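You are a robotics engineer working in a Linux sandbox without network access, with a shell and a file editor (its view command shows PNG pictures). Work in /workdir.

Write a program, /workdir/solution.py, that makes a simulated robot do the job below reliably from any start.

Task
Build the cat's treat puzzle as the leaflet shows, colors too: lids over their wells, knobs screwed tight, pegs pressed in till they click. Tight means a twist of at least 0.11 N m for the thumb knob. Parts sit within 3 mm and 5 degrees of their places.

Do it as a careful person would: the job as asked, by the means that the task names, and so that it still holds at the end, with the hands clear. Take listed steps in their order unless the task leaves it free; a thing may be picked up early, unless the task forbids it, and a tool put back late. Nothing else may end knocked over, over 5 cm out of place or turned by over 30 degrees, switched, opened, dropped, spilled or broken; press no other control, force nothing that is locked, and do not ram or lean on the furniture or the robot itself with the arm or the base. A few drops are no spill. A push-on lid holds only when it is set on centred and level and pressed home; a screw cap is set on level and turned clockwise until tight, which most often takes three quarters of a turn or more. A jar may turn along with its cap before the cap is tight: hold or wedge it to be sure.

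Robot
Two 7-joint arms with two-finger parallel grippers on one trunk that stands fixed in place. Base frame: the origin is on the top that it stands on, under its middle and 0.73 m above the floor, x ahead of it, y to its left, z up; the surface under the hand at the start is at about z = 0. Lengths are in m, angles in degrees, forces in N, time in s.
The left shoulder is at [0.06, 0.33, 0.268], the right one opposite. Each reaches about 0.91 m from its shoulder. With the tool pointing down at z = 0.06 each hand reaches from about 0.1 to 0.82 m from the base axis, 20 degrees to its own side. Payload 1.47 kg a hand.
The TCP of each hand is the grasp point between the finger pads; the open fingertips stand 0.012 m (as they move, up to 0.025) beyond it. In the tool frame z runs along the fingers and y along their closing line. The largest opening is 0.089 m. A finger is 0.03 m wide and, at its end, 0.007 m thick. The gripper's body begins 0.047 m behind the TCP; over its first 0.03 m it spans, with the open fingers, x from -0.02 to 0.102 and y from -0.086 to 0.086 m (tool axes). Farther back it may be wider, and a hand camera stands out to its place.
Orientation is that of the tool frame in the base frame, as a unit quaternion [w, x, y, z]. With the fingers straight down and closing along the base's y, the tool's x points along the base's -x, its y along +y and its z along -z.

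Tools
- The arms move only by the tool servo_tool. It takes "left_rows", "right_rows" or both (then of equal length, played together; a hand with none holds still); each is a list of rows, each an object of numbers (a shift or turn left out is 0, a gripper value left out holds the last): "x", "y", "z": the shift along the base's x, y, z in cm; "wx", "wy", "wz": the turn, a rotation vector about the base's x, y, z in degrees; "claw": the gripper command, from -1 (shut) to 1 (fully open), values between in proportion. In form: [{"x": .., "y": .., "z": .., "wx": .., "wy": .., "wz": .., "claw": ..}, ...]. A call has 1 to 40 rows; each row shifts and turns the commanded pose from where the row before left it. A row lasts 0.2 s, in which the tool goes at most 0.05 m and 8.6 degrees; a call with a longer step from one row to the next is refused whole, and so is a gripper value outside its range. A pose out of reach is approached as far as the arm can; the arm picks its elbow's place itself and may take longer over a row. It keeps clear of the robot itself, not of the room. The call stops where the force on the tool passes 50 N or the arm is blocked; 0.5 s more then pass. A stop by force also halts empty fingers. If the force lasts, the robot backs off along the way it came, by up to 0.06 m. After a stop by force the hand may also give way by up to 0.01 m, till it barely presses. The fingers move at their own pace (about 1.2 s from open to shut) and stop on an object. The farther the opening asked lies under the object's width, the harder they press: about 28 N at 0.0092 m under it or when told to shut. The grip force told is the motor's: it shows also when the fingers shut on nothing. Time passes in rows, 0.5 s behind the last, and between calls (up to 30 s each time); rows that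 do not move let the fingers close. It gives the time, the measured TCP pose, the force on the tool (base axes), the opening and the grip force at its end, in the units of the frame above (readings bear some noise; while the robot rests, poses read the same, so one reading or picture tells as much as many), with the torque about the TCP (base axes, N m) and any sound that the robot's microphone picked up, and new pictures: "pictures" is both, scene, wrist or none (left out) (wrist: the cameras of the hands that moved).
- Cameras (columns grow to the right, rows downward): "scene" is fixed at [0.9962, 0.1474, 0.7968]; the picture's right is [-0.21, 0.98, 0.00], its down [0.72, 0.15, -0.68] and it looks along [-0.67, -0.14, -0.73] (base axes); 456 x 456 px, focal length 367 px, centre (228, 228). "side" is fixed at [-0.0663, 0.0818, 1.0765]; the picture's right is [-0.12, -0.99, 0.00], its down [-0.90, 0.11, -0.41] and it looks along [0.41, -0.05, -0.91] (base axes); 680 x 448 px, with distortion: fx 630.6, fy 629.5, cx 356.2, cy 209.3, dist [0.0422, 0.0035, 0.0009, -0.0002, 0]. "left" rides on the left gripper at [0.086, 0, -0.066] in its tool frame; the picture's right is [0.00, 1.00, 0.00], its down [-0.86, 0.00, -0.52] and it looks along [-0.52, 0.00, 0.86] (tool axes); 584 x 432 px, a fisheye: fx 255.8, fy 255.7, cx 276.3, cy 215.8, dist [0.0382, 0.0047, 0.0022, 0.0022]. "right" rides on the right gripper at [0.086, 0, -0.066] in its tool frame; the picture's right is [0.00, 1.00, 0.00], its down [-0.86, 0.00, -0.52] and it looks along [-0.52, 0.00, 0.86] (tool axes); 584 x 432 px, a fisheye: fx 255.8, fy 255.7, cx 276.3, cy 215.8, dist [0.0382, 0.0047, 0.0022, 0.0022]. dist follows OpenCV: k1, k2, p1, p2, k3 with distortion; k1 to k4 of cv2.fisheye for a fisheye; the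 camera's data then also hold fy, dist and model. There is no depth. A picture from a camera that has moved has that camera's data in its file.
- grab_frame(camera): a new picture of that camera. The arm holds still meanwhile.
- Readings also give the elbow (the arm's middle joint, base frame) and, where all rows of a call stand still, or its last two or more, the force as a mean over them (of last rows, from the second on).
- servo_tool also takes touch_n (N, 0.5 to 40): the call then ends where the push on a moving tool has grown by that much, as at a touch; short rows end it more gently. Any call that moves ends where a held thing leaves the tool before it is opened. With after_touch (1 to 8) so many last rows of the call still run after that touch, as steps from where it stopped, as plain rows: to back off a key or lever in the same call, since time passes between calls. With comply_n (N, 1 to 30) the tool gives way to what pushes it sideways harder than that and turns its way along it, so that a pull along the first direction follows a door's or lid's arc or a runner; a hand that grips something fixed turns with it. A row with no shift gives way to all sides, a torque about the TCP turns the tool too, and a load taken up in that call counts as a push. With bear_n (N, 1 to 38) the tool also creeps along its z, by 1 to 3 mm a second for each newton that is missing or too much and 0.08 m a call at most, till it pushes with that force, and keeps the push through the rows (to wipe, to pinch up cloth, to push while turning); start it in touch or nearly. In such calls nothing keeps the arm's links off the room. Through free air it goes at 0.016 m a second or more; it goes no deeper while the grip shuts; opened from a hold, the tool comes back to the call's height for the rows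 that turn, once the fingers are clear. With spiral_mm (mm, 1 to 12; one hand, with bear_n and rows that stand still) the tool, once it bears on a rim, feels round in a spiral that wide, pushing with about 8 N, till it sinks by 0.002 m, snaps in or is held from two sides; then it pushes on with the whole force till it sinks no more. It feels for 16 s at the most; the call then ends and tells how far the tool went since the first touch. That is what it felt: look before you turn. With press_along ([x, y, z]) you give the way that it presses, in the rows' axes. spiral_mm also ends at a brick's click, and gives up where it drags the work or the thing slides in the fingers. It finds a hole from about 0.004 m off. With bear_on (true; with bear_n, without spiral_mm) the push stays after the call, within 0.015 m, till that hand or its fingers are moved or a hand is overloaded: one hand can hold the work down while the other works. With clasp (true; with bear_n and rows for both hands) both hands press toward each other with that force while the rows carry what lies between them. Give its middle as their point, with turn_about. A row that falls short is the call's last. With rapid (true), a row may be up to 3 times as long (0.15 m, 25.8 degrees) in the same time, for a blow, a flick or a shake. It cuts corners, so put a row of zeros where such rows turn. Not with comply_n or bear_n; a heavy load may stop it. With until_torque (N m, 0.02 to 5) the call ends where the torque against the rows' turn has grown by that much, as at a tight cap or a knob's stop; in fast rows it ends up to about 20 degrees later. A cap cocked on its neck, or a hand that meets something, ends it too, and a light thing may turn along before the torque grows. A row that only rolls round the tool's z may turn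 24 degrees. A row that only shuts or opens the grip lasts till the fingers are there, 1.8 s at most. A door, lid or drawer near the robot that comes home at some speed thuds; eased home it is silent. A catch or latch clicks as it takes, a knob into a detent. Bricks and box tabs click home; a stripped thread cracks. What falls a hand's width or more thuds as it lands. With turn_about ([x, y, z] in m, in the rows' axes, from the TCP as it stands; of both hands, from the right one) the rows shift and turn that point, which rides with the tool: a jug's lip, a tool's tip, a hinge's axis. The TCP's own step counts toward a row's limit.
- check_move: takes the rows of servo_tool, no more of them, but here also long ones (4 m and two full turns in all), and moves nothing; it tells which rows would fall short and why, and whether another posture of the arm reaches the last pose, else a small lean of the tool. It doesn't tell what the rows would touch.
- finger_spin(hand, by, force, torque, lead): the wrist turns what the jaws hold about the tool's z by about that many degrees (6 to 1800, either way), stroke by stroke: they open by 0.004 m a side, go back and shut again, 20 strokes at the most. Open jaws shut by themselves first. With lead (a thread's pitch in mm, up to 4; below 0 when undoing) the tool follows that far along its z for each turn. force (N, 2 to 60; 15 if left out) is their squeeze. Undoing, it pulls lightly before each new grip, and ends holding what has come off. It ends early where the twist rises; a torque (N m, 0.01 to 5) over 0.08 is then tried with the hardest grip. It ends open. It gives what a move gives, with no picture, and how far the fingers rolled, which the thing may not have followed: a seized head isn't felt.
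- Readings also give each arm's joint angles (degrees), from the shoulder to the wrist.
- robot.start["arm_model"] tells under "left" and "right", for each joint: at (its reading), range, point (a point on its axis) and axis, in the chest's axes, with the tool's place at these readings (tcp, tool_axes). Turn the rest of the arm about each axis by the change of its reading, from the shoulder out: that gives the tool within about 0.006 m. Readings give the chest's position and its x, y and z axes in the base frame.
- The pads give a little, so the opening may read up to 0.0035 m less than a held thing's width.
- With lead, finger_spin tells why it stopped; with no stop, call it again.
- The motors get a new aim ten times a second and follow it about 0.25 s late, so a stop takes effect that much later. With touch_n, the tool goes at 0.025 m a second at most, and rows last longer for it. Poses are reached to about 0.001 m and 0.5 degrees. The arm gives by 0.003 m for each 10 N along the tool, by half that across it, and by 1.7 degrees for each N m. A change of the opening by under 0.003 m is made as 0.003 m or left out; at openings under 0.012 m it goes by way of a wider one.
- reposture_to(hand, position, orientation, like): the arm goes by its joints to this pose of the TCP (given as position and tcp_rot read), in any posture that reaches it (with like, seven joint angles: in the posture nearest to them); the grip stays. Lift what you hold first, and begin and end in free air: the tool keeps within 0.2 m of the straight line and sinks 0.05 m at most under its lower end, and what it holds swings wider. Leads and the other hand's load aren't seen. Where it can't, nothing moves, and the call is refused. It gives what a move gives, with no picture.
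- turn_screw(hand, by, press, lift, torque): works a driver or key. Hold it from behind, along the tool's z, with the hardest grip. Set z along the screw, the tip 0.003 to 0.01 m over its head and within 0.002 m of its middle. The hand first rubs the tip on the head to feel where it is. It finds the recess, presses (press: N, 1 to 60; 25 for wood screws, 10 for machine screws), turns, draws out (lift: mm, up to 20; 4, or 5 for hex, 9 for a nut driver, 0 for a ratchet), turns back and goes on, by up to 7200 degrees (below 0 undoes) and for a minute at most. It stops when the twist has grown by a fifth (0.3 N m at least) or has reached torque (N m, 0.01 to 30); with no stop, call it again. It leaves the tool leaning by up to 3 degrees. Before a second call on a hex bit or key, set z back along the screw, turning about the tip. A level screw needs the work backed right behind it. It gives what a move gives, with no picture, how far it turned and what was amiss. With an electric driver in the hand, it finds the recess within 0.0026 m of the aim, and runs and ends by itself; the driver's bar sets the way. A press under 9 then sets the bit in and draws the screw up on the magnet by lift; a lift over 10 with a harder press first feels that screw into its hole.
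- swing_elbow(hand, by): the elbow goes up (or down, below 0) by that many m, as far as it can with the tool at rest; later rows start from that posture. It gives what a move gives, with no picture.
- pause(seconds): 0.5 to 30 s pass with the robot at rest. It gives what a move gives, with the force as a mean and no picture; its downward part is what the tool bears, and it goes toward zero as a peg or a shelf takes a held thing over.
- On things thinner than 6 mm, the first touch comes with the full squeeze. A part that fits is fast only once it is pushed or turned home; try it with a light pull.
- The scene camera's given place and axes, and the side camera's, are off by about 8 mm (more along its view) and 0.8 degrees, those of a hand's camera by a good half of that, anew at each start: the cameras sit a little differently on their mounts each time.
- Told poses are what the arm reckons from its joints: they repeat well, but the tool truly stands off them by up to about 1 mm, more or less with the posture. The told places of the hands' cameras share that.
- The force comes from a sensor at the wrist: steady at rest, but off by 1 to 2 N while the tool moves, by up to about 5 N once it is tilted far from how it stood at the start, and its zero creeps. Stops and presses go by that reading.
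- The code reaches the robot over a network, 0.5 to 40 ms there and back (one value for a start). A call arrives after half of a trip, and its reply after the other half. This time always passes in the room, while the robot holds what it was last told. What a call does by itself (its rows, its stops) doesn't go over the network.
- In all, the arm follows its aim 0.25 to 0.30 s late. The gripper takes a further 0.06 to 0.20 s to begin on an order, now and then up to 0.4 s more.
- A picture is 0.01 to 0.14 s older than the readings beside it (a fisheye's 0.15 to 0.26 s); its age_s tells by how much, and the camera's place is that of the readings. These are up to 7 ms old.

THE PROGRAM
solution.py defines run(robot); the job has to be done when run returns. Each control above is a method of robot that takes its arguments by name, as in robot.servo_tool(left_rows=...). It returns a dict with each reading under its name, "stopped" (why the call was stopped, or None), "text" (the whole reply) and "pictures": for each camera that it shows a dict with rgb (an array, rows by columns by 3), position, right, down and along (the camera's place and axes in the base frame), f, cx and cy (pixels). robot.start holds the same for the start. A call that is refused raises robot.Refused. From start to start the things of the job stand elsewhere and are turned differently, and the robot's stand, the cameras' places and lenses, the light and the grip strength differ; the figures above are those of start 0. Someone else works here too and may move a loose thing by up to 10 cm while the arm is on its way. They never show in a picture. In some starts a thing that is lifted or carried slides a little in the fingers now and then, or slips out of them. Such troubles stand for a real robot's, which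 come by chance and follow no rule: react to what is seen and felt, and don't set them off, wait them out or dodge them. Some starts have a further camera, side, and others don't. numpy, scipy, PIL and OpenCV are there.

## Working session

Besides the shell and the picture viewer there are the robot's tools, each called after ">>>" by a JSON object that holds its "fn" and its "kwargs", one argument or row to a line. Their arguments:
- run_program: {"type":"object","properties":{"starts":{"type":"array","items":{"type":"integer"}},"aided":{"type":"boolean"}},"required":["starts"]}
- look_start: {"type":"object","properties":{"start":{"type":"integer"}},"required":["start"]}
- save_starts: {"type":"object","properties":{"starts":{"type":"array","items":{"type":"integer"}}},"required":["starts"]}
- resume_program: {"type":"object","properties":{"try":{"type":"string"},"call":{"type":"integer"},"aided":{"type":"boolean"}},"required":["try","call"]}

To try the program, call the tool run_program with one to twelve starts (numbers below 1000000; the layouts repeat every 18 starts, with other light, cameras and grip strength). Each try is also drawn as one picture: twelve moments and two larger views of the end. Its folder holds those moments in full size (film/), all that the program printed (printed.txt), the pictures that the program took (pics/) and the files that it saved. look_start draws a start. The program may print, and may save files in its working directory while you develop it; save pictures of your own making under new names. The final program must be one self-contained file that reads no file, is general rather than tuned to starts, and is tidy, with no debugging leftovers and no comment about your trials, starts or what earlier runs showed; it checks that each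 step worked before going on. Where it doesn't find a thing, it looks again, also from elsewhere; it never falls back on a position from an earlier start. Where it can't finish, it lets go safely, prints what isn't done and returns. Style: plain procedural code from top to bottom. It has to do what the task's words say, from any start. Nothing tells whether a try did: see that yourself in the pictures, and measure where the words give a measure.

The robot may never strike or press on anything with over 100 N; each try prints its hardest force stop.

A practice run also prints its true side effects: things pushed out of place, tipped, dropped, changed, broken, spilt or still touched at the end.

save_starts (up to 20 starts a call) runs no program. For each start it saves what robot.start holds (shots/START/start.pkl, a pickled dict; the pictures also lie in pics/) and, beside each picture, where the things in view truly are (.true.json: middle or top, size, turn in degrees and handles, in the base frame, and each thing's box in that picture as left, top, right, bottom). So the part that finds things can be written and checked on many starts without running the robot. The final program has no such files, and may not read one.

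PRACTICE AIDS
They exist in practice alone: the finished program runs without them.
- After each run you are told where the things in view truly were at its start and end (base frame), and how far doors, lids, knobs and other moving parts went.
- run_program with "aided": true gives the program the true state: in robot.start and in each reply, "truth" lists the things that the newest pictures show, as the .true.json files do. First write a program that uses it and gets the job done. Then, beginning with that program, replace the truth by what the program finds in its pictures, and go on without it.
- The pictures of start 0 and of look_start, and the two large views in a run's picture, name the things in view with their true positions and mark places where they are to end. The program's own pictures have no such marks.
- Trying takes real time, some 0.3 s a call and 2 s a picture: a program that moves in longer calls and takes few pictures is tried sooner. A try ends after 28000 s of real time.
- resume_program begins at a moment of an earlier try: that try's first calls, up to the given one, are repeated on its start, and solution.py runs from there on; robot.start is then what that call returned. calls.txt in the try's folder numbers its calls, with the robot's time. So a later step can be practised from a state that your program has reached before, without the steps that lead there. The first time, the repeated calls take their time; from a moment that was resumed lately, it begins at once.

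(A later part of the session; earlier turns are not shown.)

```bash
cd /workdir/w; cat src/20_cam.py src/30_scene.py
```

```text
# ---------------------------------------------------------------- cameras

def as_view(hand, picture):
    """A hand camera's picture, with the camera's pose as told and the hands' poses and openings."""
    u, _, v = np.linalg.svd(np.array([picture["right"], picture["down"], picture["along"]]).T)
    view = dict(picture, hand=hand, told=(picture["position"] + state["offset"][hand], u @ v),
                hands={name: (tool_pose(name), opening_of(name)) for name in HANDS})
    return mounted(view, state["mount"][hand])


def mounted(view, mount):
    """The view with its camera corrected by a shift and a turn in the camera's own axes."""
    return dict(view, pose=chained(view["told"], nudged((np.zeros(3), np.eye(3)), mount)))


def shoot(hand):
    command("pause", seconds=0.6)
    return as_view(hand, command("grab_frame", camera=hand)["pictures"][hand])


def fisheye_gain(view, angle):
    return np.polyval(np.r_[view["dist"][::-1], 1.0], angle ** 2)


def pixels_of(view, points):
    local = (np.asarray(points) - view["pose"][0]) @ view["pose"][1]
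    radius = np.hypot(local[..., 0], local[..., 1]) + 1e-12
    angle = np.arctan2(radius, local[..., 2])
    scale = (angle * fisheye_gain(view, angle) / radius)[..., None]
    return local[..., :2] * scale * [view["f"], view["fy"]] + [view["cx"], view["cy"]]


def rays_of(view, pixels):
    flat = (np.asarray(pixels, float) - [view["cx"], view["cy"]]) / [view["f"], view["fy"]]
    radius = np.linalg.norm(flat, axis=-1, keepdims=True) + 1e-12
    angle = radius
    for _ in range(6):
        angle = radius / fisheye_gain(view, angle)
    return np.concatenate([flat / radius * np.sin(angle), np.cos(angle)], -1) @ view["pose"][1].T


def points_at_height(view, pixels, z):
    rays = rays_of(view, pixels)
    return view["pose"][0] + rays * ((z - view["pose"][0][2]) / np.minimum(rays[..., 2:], -1e-3))


def paint_hull(mask, view, points, value=1):
    """Fills the outline of those points that lie before the camera."""
    points = points[unit(points - view["pose"][0]) @ view["pose"][1][:, 2] > 0.1]
    if len(points) > 2:
        cv2.fillConvexPoly(mask, cv2.convexHull(np.round(pixels_of(view, points)).astype(np.int32)), value)


def open_pixels(view, margin=3, parts=()):
    """The pixels inside the lens circle that neither the camera's own hand nor the given parts hide."""
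    height, width = view["rgb"].shape[:2]
    rows, columns = np.mgrid[:height, :width]
    hidden = (np.hypot(columns - view["cx"], rows - view["cy"]) > 1.1 * view["f"]).astype(np.uint8)
    tool, opening = view["hands"][view["hand"]]
    for low, high in hand_boxes(opening)[:11]:
        paint_hull(hidden, view, placed(tool, box_points(low, high, 0.02)))
    for part in parts:
        for _, points in KINDS[part["kind"]]["pieces"]:
            paint_hull(hidden, view, placed(part["pose"], points))
    hidden[[0, -1]] = 1
    hidden[:, [0, -1]] = 1
    return cv2.dilate(hidden, np.ones((2 * margin + 1,) * 2, np.uint8)) == 0


def sampled(image, pixels):
    """The image at these pixels, interpolated; 0 outside."""
    if not pixels.size:
        return np.zeros(pixels.shape[:-1] + image.shape[2:], np.float32)
    grid = pixels.astype(np.float32).reshape(len(pixels), -1, 2)
    values = cv2.remap(np.asarray(image, np.float32), grid, None, cv2.INTER_LINEAR)
    return values.reshape(pixels.shape[:-1] + image.shape[2:])


def edges_near(image, pixels, normals, reach):
    """Where the image rises most steeply along each normal, how steeply, and whether within reach."""
    offsets = np.arange(-reach - 0.5, reach + 0.51, 0.5)
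    profile = sampled(image, pixels[:, None] + offsets[:, None] * normals[:, None])
    slope = profile[:, 2:] - profile[:, :-2]
    best = slope.argmax(1)
    inner = np.clip(best, 1, slope.shape[1] - 2)
    before, peak, after = (slope[np.arange(len(best)), inner + k] for k in (-1, 0, 1))
    fine = np.clip(0.5 * (before - after) / np.minimum(before - 2 * peak + after, -1e-9), -1, 1)
    return pixels + (offsets[inner + 1] + 0.5 * fine)[:, None] * normals, peak, best == inner


def looking_at(target, distance, yaw, pitch):
    """The tool's pose that puts the target in the middle of its camera's picture."""
    rotation = pointing(yaw, pitch)
    return np.asarray(target) - rotation @ (CAMERA_IN_TOOL + distance * CAMERA_AXIS), rotation


# ---------------------------------------------------------------- wooden plates with holes: the base and the rack

def rim_of(centre, half, shape):
    """Points on the rim of an opening, and the directions from there onto the wood."""
    if shape == "round":
        outward = ring(1.0, count=24)
        return outward * half + [*centre, 0], outward
    half = np.r_[np.ones(2) * half, 0]
    sides = ring(1.0, count=4).round()
    along = np.linspace(-0.7, 0.7, 6) if half[1] < 0.05 else np.linspace(-0.9, 0.9, 30)
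    points = [(side + s * np.cross(UP, side)) * half + [*centre, 0] for side in sides for s in along]
    return np.array(points), np.repeat(sides, len(along), 0)


def rims_of(plate):
    rims = [rim_of(*opening) for opening in plate[1]]
    points, outward = rim_of((0, 0), plate[0], "square")
    rims.append((points, -outward))
    return np.vstack([rim[0] for rim in rims]), np.vstack([rim[1] for rim in rims])


def wood_at(plate, xy):
    """1 where a point in the plane of the plate's top lies on its wood, else 0."""
    wood = (np.abs(xy) < plate[0]).all(-1)
    for centre, half, shape in plate[1]:
        wood &= np.linalg.norm(xy - centre, ord=2 if shape == "round" else np.inf, axis=-1) > half
    return wood.astype(np.float32)


def detail_of(image, weight, blur=6):
    """The image less its local mean, where it has weight."""
    mean = cv2.GaussianBlur(image * weight, (0, 0), blur) / (cv2.GaussianBlur(weight, (0, 0), blur) + 1e-3)
    return (image - mean) * weight


def match_plate(view, plate, centre, span, yaws, heights):
    """The pose at which the plate's pattern of holes best matches the picture, and how well."""
    cell = 0.002
    redness = np.log(view["rgb"][..., 0] + 12.0)
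    usable = open_pixels(view, margin=10)
    reach = np.arange(-96, 97) * cell
    local = np.stack(np.meshgrid(reach, reach, indexing="ij"), -1)
    patterns = []
    for yaw in yaws:
        xy = local @ turn(0, 0, yaw)[:2, :2]
        patterns.append(detail_of(wood_at(plate, xy), (np.abs(xy) < plate[0] + 0.008).all(-1).astype(np.float32)))
    wide = np.arange(-96 - int(span / cell), 97 + int(span / cell)) * cell
    best = (None, -1.0)
    for z in heights:
        grid = np.stack(np.meshgrid(centre[0] + wide, centre[1] + wide, [z], indexing="ij"), -1)[:, :, 0]
        pixels = pixels_of(view, grid)
        detail = np.tanh(3 * detail_of(sampled(redness, pixels), sampled(usable, pixels)))
        for yaw, pattern in zip(yaws, patterns):
            scores = cv2.matchTemplate(detail, pattern, cv2.TM_CCORR) / (pattern ** 2).sum()
            i, j = np.unravel_index(scores.argmax(), scores.shape)
            if scores[i, j] > best[1]:
                best = ((grid[i + 96, j + 96], turn(0, 0, yaw)), float(scores[i, j]))
    return best


def rim_edges(view, pose, rims, reach, usable):
    """The rim points that show as an edge in the picture: (points, their pixels, the edges' normals)."""
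    points, outward = rims
    pixels = pixels_of(view, placed(pose, points))
    along = unit(pixels_of(view, placed(pose, points + 1e-4 * np.cross(outward, UP))) - pixels)
    normals = along[:, ::-1] * [1, -1]
    normals *= np.sign(((pixels_of(view, placed(pose, points + 1e-4 * outward)) - pixels) * normals).sum(1))[:, None]
    red = cv2.GaussianBlur(view["rgb"][..., 0].astype(np.float32), (0, 0), 0.7)
    found, slope, within = edges_near(red, pixels, normals, reach)
    keep = within & (slope > 1 + 0.05 * sampled(red, found + 2 * normals)) & (sampled(usable, pixels) > 0.99)
    return points[keep], found[keep], normals[keep]


def rim_errors(view, pose, edges):
    points, found, normals = edges
    return ((pixels_of(view, placed(pose, points)) - found) * normals).sum(1)


def fit_rims(views, pose, rims, usable, reaches, stiffness):
    """Moves the pose till the rims lie on the pictures' edges; gives it and, for each picture, the edges that agree."""
    def errors(change):
        misses = [rim_errors(view, nudged(pose, change), found) for view, found in zip(views, edges)]
        return np.concatenate(misses + [change * stiffness])

    change = np.zeros(6)
    for reach in reaches:
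        edges = [rim_edges(view, nudged(pose, change), rims, reach, mask) for view, mask in zip(views, usable)]
        change = least_squares(errors, change, loss="cauchy", f_scale=max(0.3, reach / 6), x_scale=1e-3, max_nfev=25).x
    pose = nudged(pose, change)
    return pose, [tuple(column[np.abs(rim_errors(view, pose, found)) < 0.7] for column in found)
                  for view, found in zip(views, edges)]


def fit_mount(hand, sightings):
    """Solves for the camera's place on its hand, and for the base's pose as this arm reckons it."""
    def errors(values):
        pose = nudged(state["base"], values[6:])
        misses = [rim_errors(mounted(view, values[:6]), pose, edges) for view, edges in sightings]
        return np.concatenate(misses + [values[:6] * 20, values[9:11] * 1000])

    fit = least_squares(errors, np.zeros(12), loss="soft_l1", f_scale=0.3, x_scale=1e-3)
    state["mount"][hand] = fit.x[:6]
    return nudged(state["base"], fit.x[6:]), float(np.median(np.abs(fit.fun)))


def sight_base(view):
    """The base's rims in a picture from a camera that may not be calibrated yet, or None."""
    (position, rotation), yaw = state["base"], heading(state["base"][1][:, 0])
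    pose, score = match_plate(view, BASE, position, 0.03, yaw + np.arange(-3, 3.1, 1.5),
                             position[2] + np.arange(-0.012, 0.0121, 0.004))
    pose, (edges,) = fit_rims([view], pose, rims_of(BASE), [open_pixels(view, margin=14)], (6, 4, 3, 2), 10)
    return (pose, edges) if len(edges[0]) > 150 else None


# ---------------------------------------------------------------- keeping clear of things

def solid(pose, centre, half, is_round=False):
    """A box, or a cylinder about z, with its middle at a point of the given frame."""
    return (placed(pose, np.array(centre, float)), pose[1]), np.array(half, float), is_round


def distance_to(body, points):
    (position, rotation), half, is_round = body
    local = (points - position) @ rotation
    if is_round:
        over = np.c_[np.hypot(local[:, 0], local[:, 1]) - half[0], np.abs(local[:, 2]) - half[2]]
    else:
        over = np.abs(local) - half
    return np.linalg.norm(np.maximum(over, 0), axis=1) + np.minimum(over.max(1), 0)


def ground():
    """What parts may lie on: the table, the mat and the base."""
    return [solid(state["board"], (0, 0, -MAT_THICKNESS - 0.1), (3, 3, 0.1)),
            solid(state["board"], (0, 0, -0.05), (*MAT_HALF, 0.05)),
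            solid(state["base"], (0, 0, -0.05), (*BASE[0], 0.05))]


def fixtures():
    """The racks, the leaflet, the gear beside the board, the camera pole and the arms' own columns."""
    board, room = state["board"], (np.zeros(3), np.eye(3))
    leaflet = chained(board, (LEAFLET_FOOT, turn(0, LEAFLET_LEAN, 0)))
    bodies = [solid(board, RACK_TOP - [0, 0, 0.02], (*RACK[0], 0.02)),
              solid(board, STAND_TOP - [0, 0, 0.02], (*STAND_HALF, 0.02)),
              solid(leaflet, (0.05, 0, 0.153), (0.05, 0.225, 0.155)),
              solid(board, (0.35, 0, 0.07), (0.05, 0.212, 0.09)),
              solid(board, (-0.17, 0.70, 0), (0.17, 0.25, 0.08)),
              solid(board, (0.10, 0.85, 0), (0.15, 0.30, 0.25)),
              solid(board, (-0.08, -0.62, 0), (0.11, 0.14, 0.05)),
              solid(room, (0, 0, 0.4), (0.06, 0.06, 0.4), True)]
    bodies += [solid(state["base"], (*xy, 0), (0.005, 0.005, STUD_HEIGHT), True) for xy in STUDS]
    for hand in HANDS:
        x, y, z = state["shoulder"][hand]
        bodies += [solid(room, (x, y, 0), (0.065, 0.065, 0.02), True), solid(room, (x, y, 0), (0.048, 0.048, z), True),
                   solid(room, (x, y, z), (0.08, 0.08, 0.08), True)]
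    return bodies


def solids_of(part):
    return [solid(part["pose"], *body) for body in KINDS[part["kind"]]["solids"]]


def obstacles(*ignored):
    """The fixtures and all parts that are not in a hand, but for the ignored ones."""
    skipped = [*ignored, *state["held"].values()]
    return fixtures() + [body for part in state["parts"] if not any(part is other for other in skipped)
                         for body in solids_of(part)]


def hand_solids(tool, opening):
    return [solid(tool, (low + high) / 2, np.abs(high - low) / 2) for low, high in hand_boxes(opening)]


def surroundings(hand, *ignored):
    """All that a hand has to keep clear of; till the parts are found, also wherever they might be."""
    other = OTHER[hand]
    bodies = ground() + obstacles(*ignored) + hand_solids(tool_pose(other), opening_of(other))
    if other in state["held"]:
        bodies += solids_of(state["held"][other])
    if not state["surveyed"]:
        bodies.append(solid(state["board"], (0, 0, 0), (1, 1, TALLEST_LOOSE)))
    return bodies


@functools.lru_cache(maxsize=64)
def hand_points(opening):
    boxes = hand_boxes(opening)
    return np.vstack([box_points(low, high, 0.006 if k < 4 else 0.014 if k < 14 else 0.03)
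                      for k, (low, high) in enumerate(boxes)])


def clearance(points, bodies, enough=0.05):
    """The least distance between the points and the bodies, up to what is enough."""
    low, high = points.min(0) - enough, points.max(0) + enough
    least = enough
    for body in bodies:
        extent = np.abs(body[0][1]) @ body[1]
        if (body[0][0] + extent > low).all() and (body[0][0] - extent < high).all():
            least = min(least, distance_to(body, points).min())
    return least


def moving_points(hand, opening=None):
    """The hand, as it is or opened this far, and what it holds, in the tool frame."""
    points = hand_points(opening_of(hand))
    if opening is not None:
        points = np.vstack([points, hand_points(opening)])
    part = state["held"].get(hand)
    if part is not None:
        points = np.vstack([points, placed(part["grip"], KINDS[part["kind"]]["outline"])])
    return points


def along(poses, step=0.02, swing=10.0):
    """Closely spaced poses on the straight lines through the given ones."""
    for start, end in zip(poses, poses[1:]):
        shift, rotation = end[0] - start[0], turn_between(start[1], end[1])
        count = 1 + int(max(np.linalg.norm(shift) / step, np.linalg.norm(rotation) / swing))
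        for share in np.arange(1, count + 1) / count:
            yield start[0] + share * shift, turn(share * rotation) @ start[1]


def route(hand, goal, opening):
    """The poses of the lowest clear way to the goal: up, over and down."""
    start, joints = tool_pose(hand), reading(hand, "joint angles")
    points, bodies = moving_points(hand, opening), surroundings(hand)
    lowest = min(start[0][2], goal[0][2])
    best = (-1.0, None)
    for height in np.arange(lowest, max(0.36, lowest + 0.01), 0.015):
        first, last = (shifted(pose, UP * max(0.0, height - pose[0][2])) for pose in (start, goal))
        over = [first, *winding(hand, first, last, joints)]
        room = ROUTE_ROOM
        for pose in itertools.chain([first, last], along(over)):
            room = min(room, clearance(placed(pose, points), bodies, ROUTE_ROOM))
            if room <= best[0]:
                break
        if room > best[0]:
            best = (room, over + [goal])
        if room >= ROUTE_ROOM:
            break
    return best[1]


def travel(hand, goal, opening=None):
    """Takes the hand to the goal, clear of everything known; tells whether it got there."""
    loaded = hand in state["held"]
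    move(hand, *route(hand, goal, opening), step=0.025 if loaded else 0.04, swing=7.0 if loaded else 8.0,
         opening=opening)
    return near(hand, goal)


def posture_room(hand, pose):
    """How far the tightest joint stays from its end at this pose, in the usual posture."""
    joints = easy_joints(hand, pose)
    return -90.0 if joints is None else joint_room(hand, joints)


def effort(hand, pose):
    """How far the arm's joints have to turn to get to the pose."""
    joints = easy_joints(hand, pose)
    return np.inf if joints is None else float(np.abs(joints - reading(hand, "joint angles")).max())


def park(hand):
    """Takes the hand out of the other's way, to its own end of the board, with the arm in its usual posture."""
    goal = (state["shoulder"][hand] * [1, 1, 0] + [0.36, 0.07 * SIDE[hand], 0.30], pointing(90 * SIDE[hand]))
    if not near(hand, goal, 0.02, 10):
        travel(hand, goal)
    if effort(hand, goal) > 70 and tool_pose(hand)[0][2] > 0.2:
        x, y, z, w = Rotation.from_matrix(goal[1]).as_quat()
        with contextlib.suppress(state["robot"].Refused):
            command("reposture_to", hand=hand, position=goal[0].tolist(), orientation=[w, x, y, z],
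                    like=easy_joints(hand, goal).tolist())


def hidden_from(position, target, bodies):
    sight = np.linspace(position, target + unit(position - target) * 0.015, 40)
    return clearance(sight, bodies, 0.01) < 0.003


def viewpoints(hand, target, distance, ignored=(), pitches=(-20, 0, 15), apart_from=None):
    """Clear poses from which the hand's camera sees the target, the handiest first."""
    points, bodies, screens = moving_points(hand), surroundings(hand), obstacles(*ignored)
    options = []
    for yaw, pitch in itertools.product(range(0, 360, 30), pitches):
        pose = looking_at(target, distance, yaw, pitch)
        camera = placed(pose, CAMERA_IN_TOOL)
        if clearance(placed(pose, points), bodies, 0.02) >= 0.02 and posture_room(hand, pose) > 8:
            cost = effort(hand, pose) + 300 * hidden_from(camera, np.asarray(target), screens)
            if apart_from is not None:
                cost += 0.5 * np.linalg.norm(turn_between(pose[1], apart_from[1]))
                cost += 4000 * max(0.0, 0.09 - np.linalg.norm(camera - placed(apart_from, CAMERA_IN_TOOL)))
            options.append((cost, pose))
    return [pose for _, pose in sorted(options, key=lambda option: option[0])]


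# ---------------------------------------------------------------- finding the base and the board

def find_base(views):
    """Sets the base's rough pose from the picture that shows it best; tells whether one does."""
    matches = [match_plate(view, BASE, (0.4, 0.0), 0.3, np.arange(0, 360, 4), [MAT_THICKNESS + BASE_THICKNESS]) for view in views]
    pose, score = max(matches, key=lambda match: match[1])
    state["base"] = pose
    state["board"] = shifted(pose, -UP * BASE_THICKNESS)
    return score > 0.4


def calibrate(hand):
    """Looks at the base from several sides to find where the hand's camera really sits.

    Gives the base's pose as this arm reckons it and the pictures, or None.
    """
    sightings = []
    tours = [(0, -22, 0.26), (50, 18, 0.27), (100, -25, 0.22), (170, -12, 0.25), (110, 20, 0.28), (60, -10, 0.22),
             (20, 5, 0.28), (140, -15, 0.28)]
    for yaw, pitch, distance in tours:
        yaw = SIDE[hand] * yaw + heading(state["base"][1][:, 0])
        if travel(hand, looking_at(state["base"][0], distance, yaw, pitch)):
            view = shoot(hand)
            sighting = sight_base(view)
            if sighting is not None:
                sightings.append((view, sighting[1]))
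        if len(sightings) >= 5:
            pose, error = fit_mount(hand, sightings)
            if error < 0.3:
                return pose, [mounted(view, state["mount"][hand]) for view, _ in sightings]
    return None


def find_board(hand):
    """Sets the board's pose from its peg rack; tells whether the rack was seen."""
    guess = placed(state["board"], RACK_TOP)
    yaw = heading(state["base"][1][:, 0])
    for distance in (0.26, 0.34):
        for pose in viewpoints(hand, guess, distance, pitches=(-20,))[:3]:
            if not travel(hand, pose):
                continue
            view = shoot(hand)
            rack, score = match_plate(view, RACK, guess, 0.12, yaw + np.arange(-30, 31, 2), [guess[2]])
            rack, (edges,) = fit_rims([view], rack, rims_of(RACK), [open_pixels(view)], (4, 3, 2),
                                      np.array([0, 0, 3e3, 1e5, 1e5, 0]))
            if score > 0.4 and len(edges[0]) > 100:
                state["board"] = chained((rack[0] * [1, 1, 0] + guess * UP, rack[1]), (-RACK_TOP, np.eye(3)))
                return True
    return False


def begin(robot):
    start = robot.start
    state.clear()
    state.update({"robot": robot, "reading": start, "parts": [], "held": {}, "surveyed": False,
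                  "last seen": np.zeros(3), "heard": "",
                  "offset": {hand: np.zeros(3) for hand in HANDS},
                  "balance": {hand: (0.0, 0.0, 130.0) for hand in HANDS},
                  "mount": {hand: np.zeros(6) for hand in HANDS},
                  "chest": (np.array(start["chest position"]), np.array(start["chest axes"]).T)})
    state["shoulder"] = {hand: arm_at(hand, np.zeros(7))[1][0] for hand in HANDS}
```

```bash
cd /workdir/w; cat src/40_parts.py src/45_find.py src/50_leaflet.py
```

```text
# ---------------------------------------------------------------- seeing the parts

def mat_pixels(view):
    """Pixels that show the mat, but for the few on parts that lie there."""
    grid = box_points((*(0.015 - MAT_HALF), 0.001), (*(MAT_HALF - 0.015), 0.001), 0.01)
    points = placed(state["board"], grid)
    points = points[np.linalg.norm(points - view["pose"][0], axis=1) < 0.4]
    pixels = pixels_of(view, points[in_sight(view, points, ground()[2:] + fixtures()[:3])])
    return pixels[sampled(open_pixels(view), pixels) > 0.9]


def tints_of(view):
    """For each colour, how surely each pixel shows it (0 to 1). The blue mat sets the white balance."""
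    if "tints" not in view:
        smooth = cv2.GaussianBlur(view["rgb"].astype(np.float32), (0, 0), 0.8) + 3
        r, b, light = np.log(smooth[..., 0] / smooth[..., 1]), np.log(smooth[..., 2] / smooth[..., 1]), smooth.mean(2)
        mat = mat_pixels(view)
        if len(mat) > 300:
            state["balance"][view["hand"]] = (np.median(sampled(r, mat)) + 0.2, np.median(sampled(b, mat)) - 0.165,
                                              np.percentile(sampled(light, mat), 75))
        red_cast, blue_cast, level = state["balance"][view["hand"]]
        r, b, light = r - red_cast, b - blue_cast, light / level
        rules = {"teal": (np.interp(light, (0.8, 1.4), (-0.45, -0.13)) - r, 0.04 - 0.2 * r - abs(b), 0.16 - abs(b)),
                 "green": (-0.14 - r, -0.23 - b),
                 "orange": (r - 0.40, -0.30 - b, r + 0.32 * b - 0.2, light - 0.3),
                 "red": (r - 0.42, b + 0.22, 0.42 - b),
                 "yellow": (-0.33 - r - b, r + 0.16, 0.02 - 0.32 * b - r, -0.28 - b),
                 "blue": (b - 0.25, -0.04 - r, b + 0.6 * r - 0.11),
                 "purple": (b - 0.2, r - 0.02, b - 0.7 * r),
                 "white": (0.1 - abs(r), 0.1 - abs(b), (light - 0.42) / 3),
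                 "brown": (r - 0.1, 0.02 - b, 0.56 - r, 1.5 * (r + 0.6 * b - 0.07), (0.95 - light) / 3),
                 "wood": (r - 0.04, -0.1 - b, 0.38 - r, b + 0.65)}
        view["tints"] = {name: np.clip(0.5 + 8 * np.minimum.reduce(rule), 0, 1) for name, rule in rules.items()}
        view["glare"] = np.clip((smooth.max(2) - 235) / 25, 0, 0.8)
        view["soft"] = cv2.GaussianBlur(view["rgb"].astype(np.float32), (0, 0), 0.6)
    return view["tints"]


def crosses(body, origin, points):
    """Whether the line of sight from the origin to each point passes through the body."""
    (position, rotation), half, is_round = body
    half = half - 0.0008
    start, ray = (origin - position) @ rotation, (points - origin) @ rotation + 1e-12
    first, second = (-half - start) / ray, (half - start) / ray
    enter, leave = np.minimum(first, second).max(1), np.maximum(first, second).min(1)
    if is_round:
        square = (ray[:, :2] ** 2).sum(1)
        middle = -(ray[:, :2] @ start[:2]) / square
        spread = np.sqrt(np.maximum(middle ** 2 - (start[:2] @ start[:2] - half[0] ** 2) / square, 0))
        enter, leave = np.maximum(enter, middle - spread), np.minimum(leave, middle + spread)
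    return np.maximum(enter, 0) < np.minimum(leave, 1)


def screens_for(view, part):
    """What can stand between the camera and the part."""
    origin, middle = view["pose"][0], middle_of(part)
    bodies = ground()[1:] + obstacles(part, *part.get("twins", ()))
    for hand, (tool, opening) in view["hands"].items():
        boxes = hand_solids(tool, opening + 0.002)[:11 if hand == view["hand"] else None]
        bodies += [(pose, half + 0.001, False) for pose, half, _ in boxes]
    sight = np.linspace(origin, middle, 16)
    return [body for body in bodies if distance_to(body, sight).min() < 0.07]


def in_sight(view, points, screens):
    pixels = pixels_of(view, points)
    seen = (np.linalg.norm(pixels - [view["cx"], view["cy"]], axis=1) < 1.1 * view["f"])
    seen &= ((pixels > 3) & (pixels < np.array(view["rgb"].shape[1::-1]) - 4)).all(1)
    for body in screens:
        seen &= ~crosses(body, view["pose"][0], points)
    return seen


def contour_of(view, part, screens):
    """The part's visible outlines and hole rims, as (colour, is a hole, points, outward normals)."""
    kind, pose = KINDS[part["kind"]], part["pose"]
    loops = [(colour, False, points) for colour, points in kind["pieces"]]
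    if (view["pose"][0] - middle_of(part)) @ pose[1][:, 2] > 0.03:
        loops += [(None, True, ring(radius) + centre) for centre, radius in kind["holes"]]
    screens = screens + solids_of(part)
    contour = []
    for colour, is_hole, points in loops:
        pixels = pixels_of(view, placed(pose, points))
        hull = cv2.convexHull(pixels.astype(np.float32), returnPoints=False)[:, 0]
        hull = np.r_[hull, hull[0]]
        length = np.r_[0, np.cumsum(np.linalg.norm(np.diff(pixels[hull], axis=0), axis=1))]
        stops = np.linspace(0, length[-1], int(np.clip(length[-1] / 3, 10, 90)), endpoint=False)
        here, ahead = (np.stack([np.interp(stops + s, length, points[hull, k]) for k in range(3)], -1)
                       for s in (0.1, 0.3))
        normals = unit(pixels_of(view, placed(pose, ahead)) - pixels_of(view, placed(pose, here)))[:, ::-1] * [1, -1]
        seen = in_sight(view, placed(pose, here), screens)
        contour.append((colour or part["colour"], is_hole, here[seen], normals[seen] * (-1 if is_hole else 1)))
    return [loop for loop in contour if len(loop[2])]


def edge_profiles(view, part, screens, offsets):
    """The contour's points, pixels and normals, and along each normal the slope and its trust as the part's edge."""
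    tints, wider, found = tints_of(view), np.arange(offsets[0] - 2.5, offsets[-1] + 2.6, 0.5), []
    for colour, is_hole, points, normals in contour_of(view, part, screens):
        pixels = pixels_of(view, placed(part["pose"], points))
        lines = pixels[:, None] + wider[:, None] * normals[:, None]
        shades = sampled(view["soft"], lines)
        tint = np.maximum(sampled(tints[colour], lines), sampled(view["glare"], lines) * (colour in GLOSSY))
        change = (shades[:, 2:] - shades[:, :-2])[:, 4:-4]
        slope = np.maximum(-change.sum(2), 0) / 1.7 if is_hole else np.linalg.norm(change, axis=2)
        contrast = np.tanh(slope / (3 + 0.1 * shades[:, 5:-5].mean(2)))
        inside, outside = np.maximum(tint[:, :-10], tint[:, 2:-8]), np.minimum(tint[:, 8:-2], tint[:, 10:])
        trust = contrast * (0.25 + 0.75 * inside) * (1 if is_hole else 1 - 0.6 * outside)
        found.append((points, pixels, normals, slope, trust))
    return [np.concatenate(column) for column in zip(*found)]


def common_shift(normals, trust, offsets):
    """How far along each normal the edge lies for that shift of the whole contour which suits most."""
    steps = np.arange(offsets[1], offsets[-1])
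    shifts = np.stack(np.meshgrid(steps, steps), -1).reshape(-1, 2)
    shifts = shifts[np.linalg.norm(shifts, axis=1) <= offsets[-2]]
    broad = cv2.GaussianBlur(trust.astype(np.float32), (13, 1), 2.0)
    columns = np.round(2 * (shifts @ normals.T - offsets[0])).astype(int)
    support = broad[np.arange(len(normals)), columns].sum(1) * (1 - 0.1 * (shifts ** 2).sum(1) / offsets[-1] ** 2)
    return normals @ shifts[support.argmax()]


def contour_edges(view, part, screens, reach):
    """For each contour point the best edge along its normal: (points, edge pixels, normals, trust)."""
    offsets = np.arange(-reach - 0.5, reach + 0.6, 0.5)
    profiles = edge_profiles(view, part, screens, offsets)
    if not profiles:
        return np.zeros((0, 3)), np.zeros((0, 2)), np.zeros((0, 2)), np.zeros(0)
    points, pixels, normals, slope, trust = profiles
    trust = trust * (slope >= np.roll(slope, 1, 1)) * (slope >= np.roll(slope, -1, 1))
    trust[:, [0, -1]] = 0
    expected = common_shift(normals, trust, offsets)[:, None] if reach > 3 else 0
    best = (trust * np.exp(-0.5 * ((offsets - expected) / 3) ** 2))[:, 1:-1].argmax(1) + 1
    rows = np.arange(len(best))
    before, peak, after = (slope[rows, best + k] for k in (-1, 0, 1))
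    fine = np.clip(0.5 * (before - after) / np.minimum(before - 2 * peak + after, -1e-9), -1, 1)
    return points, pixels + (offsets[best] + 0.5 * fine)[:, None] * normals, normals, trust[rows, best]


def middle_of(part):
    return placed(part["pose"], KINDS[part["kind"]]["middle"])


def fitted(part, views, reaches=(8, 5, 3, 2), slack=(0.02, 0.02, 0.02, 30, 30, 30), axes=(UPRIGHT, UPRIGHT)):
    """The part moved till its contour lies on the pictures' edges, with the share that does as its score.

    slack tells how far its middle may be off and it may be turned, along the first and about the second axes.
    """
    middle = KINDS[part["kind"]]["middle"]
    start = (middle_of(part), part["pose"][1])
    stiffness = 1.5 / np.r_[slack[:3], np.radians(slack[3:])]
    screens = [screens_for(view, part) for view in views]

    def pose_for(change):
        return chained(nudged(start, np.r_[axes[0] @ change[:3], axes[1] @ change[3:]]), (-middle, np.eye(3)))

    def misses(change):
        return np.concatenate([rim_errors(view, pose_for(change), found[:3]) for view, found in zip(views, edges)])

    change = np.zeros(6)
    for reach in reaches:
        edges = [contour_edges(view, dict(part, pose=pose_for(change)), bodies, reach)
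                 for view, bodies in zip(views, screens)]
        trust = np.concatenate([found[3] for found in edges])
        for _ in range(4):
            errors = misses(change)
            slopes = np.stack([(misses(change + step) - errors) / 1e-5 for step in 1e-5 * np.eye(6)], 1)
            weights = trust ** 2 / (1 + (errors / (0.25 * reach)) ** 2)
            change = change - np.linalg.solve(slopes.T @ (weights[:, None] * slopes) + np.diag(stiffness ** 2),
                                              slopes.T @ (weights * errors) + stiffness ** 2 * change)
    agree = trust * np.exp(-0.5 * misses(change) ** 2)
    scores = [share.sum() / (len(share) + 10) for share in np.split(agree, np.cumsum([len(e[3]) for e in edges])[:-1])]
    return dict(part, pose=pose_for(change), score=float(agree.sum() / (len(agree) + 10)), scores=scores)


def turned(part, rotation):
    """The part turned about its middle, in its own axes."""
    middle = KINDS[part["kind"]]["middle"]
    return dict(part, pose=chained(part["pose"], (middle - rotation @ middle, rotation)))


def best_fit(part, views):
    """The best fit of the part and of those turns of it that look alike."""
    options = [part] + [turned(part, rotation) for rotation in KINDS[part["kind"]]["alike"]]
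    return max((fitted(option, views, slack=(0.02, 0.02, 0.004, 10, 10, 30)) for option in options),
               key=lambda fit: fit["score"])


def levelled(part):
    """The rotation nearest to the part's at which it stands or lies level."""
    rotation = part["pose"][1]
    axis = rotation[:, 2]
    if abs(axis[2]) > 0.7 or not KINDS[part["kind"]]["solids"][0][2]:
        axis = rotation[:, np.abs(rotation[2]).argmax()]
        goal = np.sign(axis[2]) * UP
    else:
        goal = unit(axis * [1, 1, 0])
    normal = np.cross(axis, goal)
    return turn(np.degrees(np.arcsin(np.linalg.norm(normal))) * unit(normal)) @ rotation


def resting(kind, rotation, spot):
    """The pose of a part that is turned so and rests with its middle over a spot on the floor."""
    shape = KINDS[kind]
    return spot - rotation @ shape["middle"] * [1, 1, 0] - UP * (shape["outline"] @ rotation.T)[:, 2].min(), rotation


def fitted_across(part, view, axes, slack=(0.003, 0.003, 0.3, 0.3, 0.3)):
    """The part fitted to one picture, which tells its place across the line of sight but not its distance.

    The line of sight lies near the plane of the first and third of the axes. slack tells how far the part
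    may be off across it, in and out of that plane, and turned about each axis.
    """
    sight = unit(middle_of(part) - view["pose"][0])
    across = unit(np.cross(axes[:, 1], sight))
    return fitted(part, [view], (8, 4, 3, 2), (*slack[:2], 0.00005, *slack[2:]),
                  (np.array([across, np.cross(sight, across), sight]).T, axes))


def share_seen(view, part):
    points = placed(part["pose"], KINDS[part["kind"]]["outline"])
    return in_sight(view, points, screens_for(view, part)).mean()


# ---------------------------------------------------------------- finding the parts

def floor_under(point):
    """The height of the table, the mat or the base under the point."""
    tops = [(body[0][0][2] + body[1][2], body) for body in ground()]
    return max(top for top, body in tops if distance_to(body, np.array([[*point[:2], top - 0.001]]))[0] < 0)


def leans_at(point):
    """The tilts that a part may have here: none, or outward over an edge of the mat nearby."""
    local = placed(inverse(state["board"]), point)[:2]
    leans = [np.eye(3)]
    for k in np.flatnonzero(np.abs(np.abs(local) - MAT_HALF) < 0.03):
        leans.append(turn(15 * np.sign(local[k]) * np.cross(UP, state["board"][1][:, k])))
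    return leans


def paint_own(mask, view, part, value=1):
    for colour, points in KINDS[part["kind"]]["pieces"]:
        if colour is None:
            paint_hull(mask, view, placed(part["pose"], points), value)


def overlap(view, part, mask, usable):
    """How well the pieces in the part's own colour cover a mask, where the picture is usable."""
    drawn = np.zeros(mask.shape, np.uint8)
    paint_own(drawn, view, part)
    x, y, width, height = cv2.boundingRect(drawn)
    window = np.s_[max(y - 5, 0):y + height + 5, max(x - 5, 0):x + width + 5]
    drawn, mask = (drawn[window] > 0) & usable[window], mask[window] > 0
    return (drawn & mask).sum() / ((drawn | mask).sum() + 20)


def guesses_at(view, pixel, kind, colour, rest, yaws):
    """The ways in which such a part could rest with the middle of its colour at this pixel."""
    shape = KINDS[kind]
    own = np.vstack([points for tint, points in shape["pieces"] if tint is None])
    centre = (own.min(0) + own.max(0)) / 2
    height = (rest @ centre)[2] - (shape["outline"] @ rest.T)[:, 2].min()
    spot = points_at_height(view, pixel, state["board"][0][2] + height)
    for k, lean in enumerate(leans_at(spot)):
        floor = state["board"][0][2] - 0.002 if k else floor_under(spot)
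        for yaw in yaws:
            rotation = lean @ turn(0, 0, yaw) @ rest
            position = points_at_height(view, pixel, floor + height) - rotation @ centre
            yield {"kind": kind, "colour": colour, "pose": (position, rotation), "twins": loose_parts(kind, colour)}


def varied(guesses, count):
    """The first few guesses whose orientations differ clearly."""
    chosen = []
    for guess in guesses:
        if len(chosen) < count and all(np.trace(guess["pose"][1].T @ other["pose"][1]) < 2.94 for other in chosen):
            chosen.append(guess)
    return chosen


def in_work_area(point):
    x, y, _ = placed(inverse(state["board"]), point)
    return -MAT_HALF[0] - 0.09 < x < MAT_HALF[0] + 0.19 and -MAT_HALF[1] - 0.2 < y < MAT_HALF[1] + 0.09


def merit(part):
    return part["score"] + 0.3 * part["cover"]


def candidates_in(view, kind, colour, fallen):
    """Unknown parts of this kind and colour that the picture shows; fallen ones may lie in any way."""
    shape, usable = KINDS[kind], open_pixels(view)
    mask = ((tints_of(view)[colour] > 0.5) & usable).astype(np.uint8)
    mask = cv2.morphologyEx(cv2.morphologyEx(mask, cv2.MORPH_OPEN, np.ones((2, 2))), cv2.MORPH_CLOSE, np.ones((3, 3)))
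    for part in state["parts"]:
        if not part.get("doubted"):
            paint_own(mask, view, part, 0)
    mask = cv2.morphologyEx(mask, cv2.MORPH_OPEN, np.ones((3, 3)))
    _, labels, stats, centres = cv2.connectedComponentsWithStats(mask)
    standing = fixtures()[2:4] + fixtures()[7:]
    found = []
    for k in 1 + np.argsort(-stats[1:, cv2.CC_STAT_AREA])[:25]:
        spot = points_at_height(view, centres[k], state["board"][0][2] + shape["height"] / 3)
        distance = np.linalg.norm(spot - view["pose"][0])
        size = stats[k, cv2.CC_STAT_AREA] * (distance / view["f"]) ** 2 / shape["area"]
        if not (0.15 < size < 4 and distance < 0.5 and in_work_area(spot) and in_sight(view, spot[None], standing)[0]):
            continue
        blob = np.argwhere(labels == k)[:, ::-1].astype(float)
        spread = np.linalg.svd(blob - centres[k], full_matrices=False)
        lengthwise = spread[2][0] * spread[1][0] / np.sqrt(len(blob))
        seeds = [centres[k]] + ([centres[k] + lengthwise, centres[k] - lengthwise] if size > 1.3 else [])
        fits = []
        for rest in shape["rests"][:None if fallen else 1]:
            guesses = [guess for seed in seeds for guess in guesses_at(view, seed, kind, colour, *rest)]
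            for guess in guesses:
                guess["cover"] = overlap(view, guess, mask, usable)
            guesses = sorted((guess for guess in guesses if guess["cover"] > 0.2), key=lambda guess: -guess["cover"])
            fits += [fitted(guess, [view], (8, 4, 2), (0.02, 0.02, 0.002, 4, 4, 30))
                     for guess in varied(guesses, 12 if kind == "drum" else 6)]
        for fit in fits:
            fit["cover"] = overlap(view, fit, mask, usable)
        found += sorted(fits, key=merit)[-1:]
    return [part for part in found if part["cover"] > 0.3 and part["score"] > 0.2]


def loose_parts(kind, colour):
    return [part for part in state["parts"] if (part["kind"], part["colour"]) == (kind, colour) and "seat" not in part]


def forget(part):
    state["parts"] = [other for other in state["parts"] if other is not part]


def apart(first, second):
    return np.linalg.norm(middle_of(first) - middle_of(second))


def missing(kind, colour):
    sure = [part for part in state["parts"] if (part["kind"], part["colour"]) == (kind, colour)
            and not part.get("doubted")]
    return KINDS[kind]["colours"].count(colour) - len(sure)


def take_stock(views, fallen=False):
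    """Looks for all missing parts in the pictures, and enters those that fit in all that show them."""
    for kind, colour in dict.fromkeys((kind, colour) for kind in KINDS for colour in KINDS[kind]["colours"]):
        if missing(kind, colour) <= 0:
            continue
        seen, fits = [], []
        for part in sorted((part for view in views for part in candidates_in(view, kind, colour, fallen)),
                           key=merit, reverse=True):
            if len(seen) < 8 and sum(apart(part, other) < 0.015 for other in seen) < 2:
                seen.append(part)
                showing = sorted((view for view in views if share_seen(view, part) > 0.5),
                                 key=lambda view: np.linalg.norm(view["pose"][0] - middle_of(part)))
                fits += [best_fit(part, showing[:3])] if showing else []
        for fit in sorted(fits, key=merit, reverse=True):
            taken = any(apart(fit, part) < 0.015 for part in state["parts"] if not part.get("doubted"))
            if missing(kind, colour) > 0 and fit["score"] > LEAST_SCORE and not taken:
                doubted = [part for part in loose_parts(kind, colour) if part.get("doubted")]
                if doubted:
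                    forget(min(doubted, key=lambda part: apart(part, fit)))
                state["parts"].append({key: fit[key] for key in ("kind", "colour", "pose", "score")})


def notice(view, but=None):
    """Checks the loose parts near the camera against a new picture, and looks for those that have gone."""
    for part in state["parts"]:
        at_rest = "seat" not in part and not any(part is other for other in (but, *state["held"].values()))
        if at_rest and np.linalg.norm(middle_of(part) - view["pose"][0]) < 0.3 and share_seen(view, part) > 0.7:
            part["doubted"] = fitted(part, [view], (4, 2), (0.002, 0.002, 0.001, 3, 3, 5))["score"] < 0.6 * LEAST_SCORE
    take_stock([view], fallen=True)


def look_at(hand, target, distance, **options):
    """A picture of the target from a handy viewpoint, or None."""
    for farther, pitches in ((0.0, options.pop("pitches", (-20, 0, 15))), (0.06, (-35, -10, 25)), (0.14, (-35, 0, 25))):
        for pose in viewpoints(hand, target, distance + farther, pitches=pitches, **options)[:3]:
            if travel(hand, pose):
                return shoot(hand)
    return None


def tour(hand):
    """Pictures of the hand's end of the board."""
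    spots = [(-0.12, 0.22), (-0.06, 0.40), (0.13, 0.38), (0.10, 0.20)]
    views = [look_at(hand, placed(state["board"], (x, SIDE[hand] * y, 0)), 0.27, pitches=(-25,)) for x, y in spots]
    return [view for view in views if view is not None]


def survey():
    """Calibrates both cameras and finds the board and the parts; tells whether that worked."""
    views = []
    for hand in HANDS:
        park(OTHER[hand])
        calibration = calibrate(hand)
        if calibration is None:
            return False
        pose, pictures = calibration
        if hand == HANDS[0]:
            state["base"], state["board"] = pose, shifted(pose, -UP * BASE_THICKNESS)
        else:
            state["offset"][hand] = state["base"][0] - pose[0]
            if not find_board(hand):
                return False
        views += [dict(view, pose=shifted(view["pose"], state["offset"][hand])) for view in pictures[::2]] + tour(hand)
    take_stock(views)
    state["surveyed"] = True
    return True


# ---------------------------------------------------------------- the leaflet

def plan_colours(view, leaflet):
    """Red and blue against green at each cup well and peg hole of the leaflet's plan, or None."""
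    cell = 0.0005
    heights, sideways = np.meshgrid(np.arange(-0.02, 0.15, cell), np.arange(-0.22, 0.02, cell), indexing="ij")
    pixels = pixels_of(view, placed(leaflet, np.stack([0 * heights, sideways, heights], -1)))
    flat = np.log(cv2.GaussianBlur(sampled(view["rgb"], pixels), (0, 0), 1.5) + 5)
    half = np.round(BASE[0] * PLAN_SCALE / cell).astype(int)
    pattern = np.pad(np.ones(2 * half, np.float32), 8)
    matches = cv2.matchTemplate(np.abs(flat[..., 0] - flat[..., 2]).clip(0, 0.6), pattern, cv2.TM_CCOEFF_NORMED)
    if matches.max() < 0.6:
        return None
    middle = np.array(np.unravel_index(matches.argmax(), matches.shape)) + half + 8
    spots = np.round(middle + np.array(CUP_WELLS + PEG_HOLES) * PLAN_SCALE / cell).astype(int)
    shades = flat[spots[:, 0], spots[:, 1]]
    return shades[:, [0, 2]] - shades[:, [1]]


def read_leaflet(hand):
    """The colour for each cup well and the kind for each peg hole, or None."""
    leaflet = chained(state["board"], (LEAFLET_FOOT, turn(0, LEAFLET_LEAN, 0)))
    poses = [pose for distance in (0.20, 0.24, 0.28)
             for pose in viewpoints(hand, placed(leaflet, PLAN_MIDDLE), distance, pitches=(0, 15))
             if pose[1] @ CAMERA_AXIS @ leaflet[1][:, 0] > 0.6]
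    for pose in poses[:6]:
        colours = plan_colours(shoot(hand), leaflet) if travel(hand, pose) else None
        if colours is not None:
            cups, pegs = colours[:3], colours[3:, 0]
            order = np.argsort(pegs)
            blue, red, yellow = np.argmin(cups[:, 0]), np.argmax(cups[:, 0]), np.argmin(cups[:, 1])
            if len({blue, red, yellow}) == 3 and pegs[order[2]] - pegs[order[1]] > 0.2:
                return ([{blue: "blue", red: "red", yellow: "yellow"}[k] for k in range(3)],
                        ["tall peg" if k in order[:2] else "short peg" for k in range(4)])
    return None


def steps_for(cup_colours, peg_kinds):
    """The leaflet's steps: which part, its seat on the base, and how far over the seat it begins to engage
    and stops sliding freely."""
    def step(kind, xy, z, engage, stop=0.0, colour=None):
        return {"kind": kind, "colour": colour or KINDS[kind]["colours"][0], "engage": engage, "stop": stop,
                "seat": (np.array([*xy, z]), turn(0, 0, 90))}

    drum_height = FORK_FLOOR - WELL_DEPTH + AXLE_RADIUS - AXLE_HEIGHT
    return ([step("lid", xy, 0, STUD_HEIGHT) for xy in LID_WELLS]
            + [step("knob", xy, KNOB_SEAT, STUD_HEIGHT - KNOB_SEAT, THREAD_START - KNOB_SEAT) for xy in STUDS]
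            + [step("cup", xy, -WELL_DEPTH, WELL_DEPTH, colour=colour) for xy, colour in zip(CUP_WELLS, cup_colours)]
            + [step(kind, xy, -TENON, TENON, CLICK_TRAVEL) for kind in ("short peg", "tall peg")
               for xy, wanted in zip(PEG_HOLES, peg_kinds) if wanted == kind]
            + [step("post", xy, -WELL_DEPTH, WELL_DEPTH) for xy in SOCKETS]
            + [step("drum", np.mean(SOCKETS, axis=0), drum_height, FORK_DEPTH + COLLAR_RADIUS - AXLE_RADIUS)])
```

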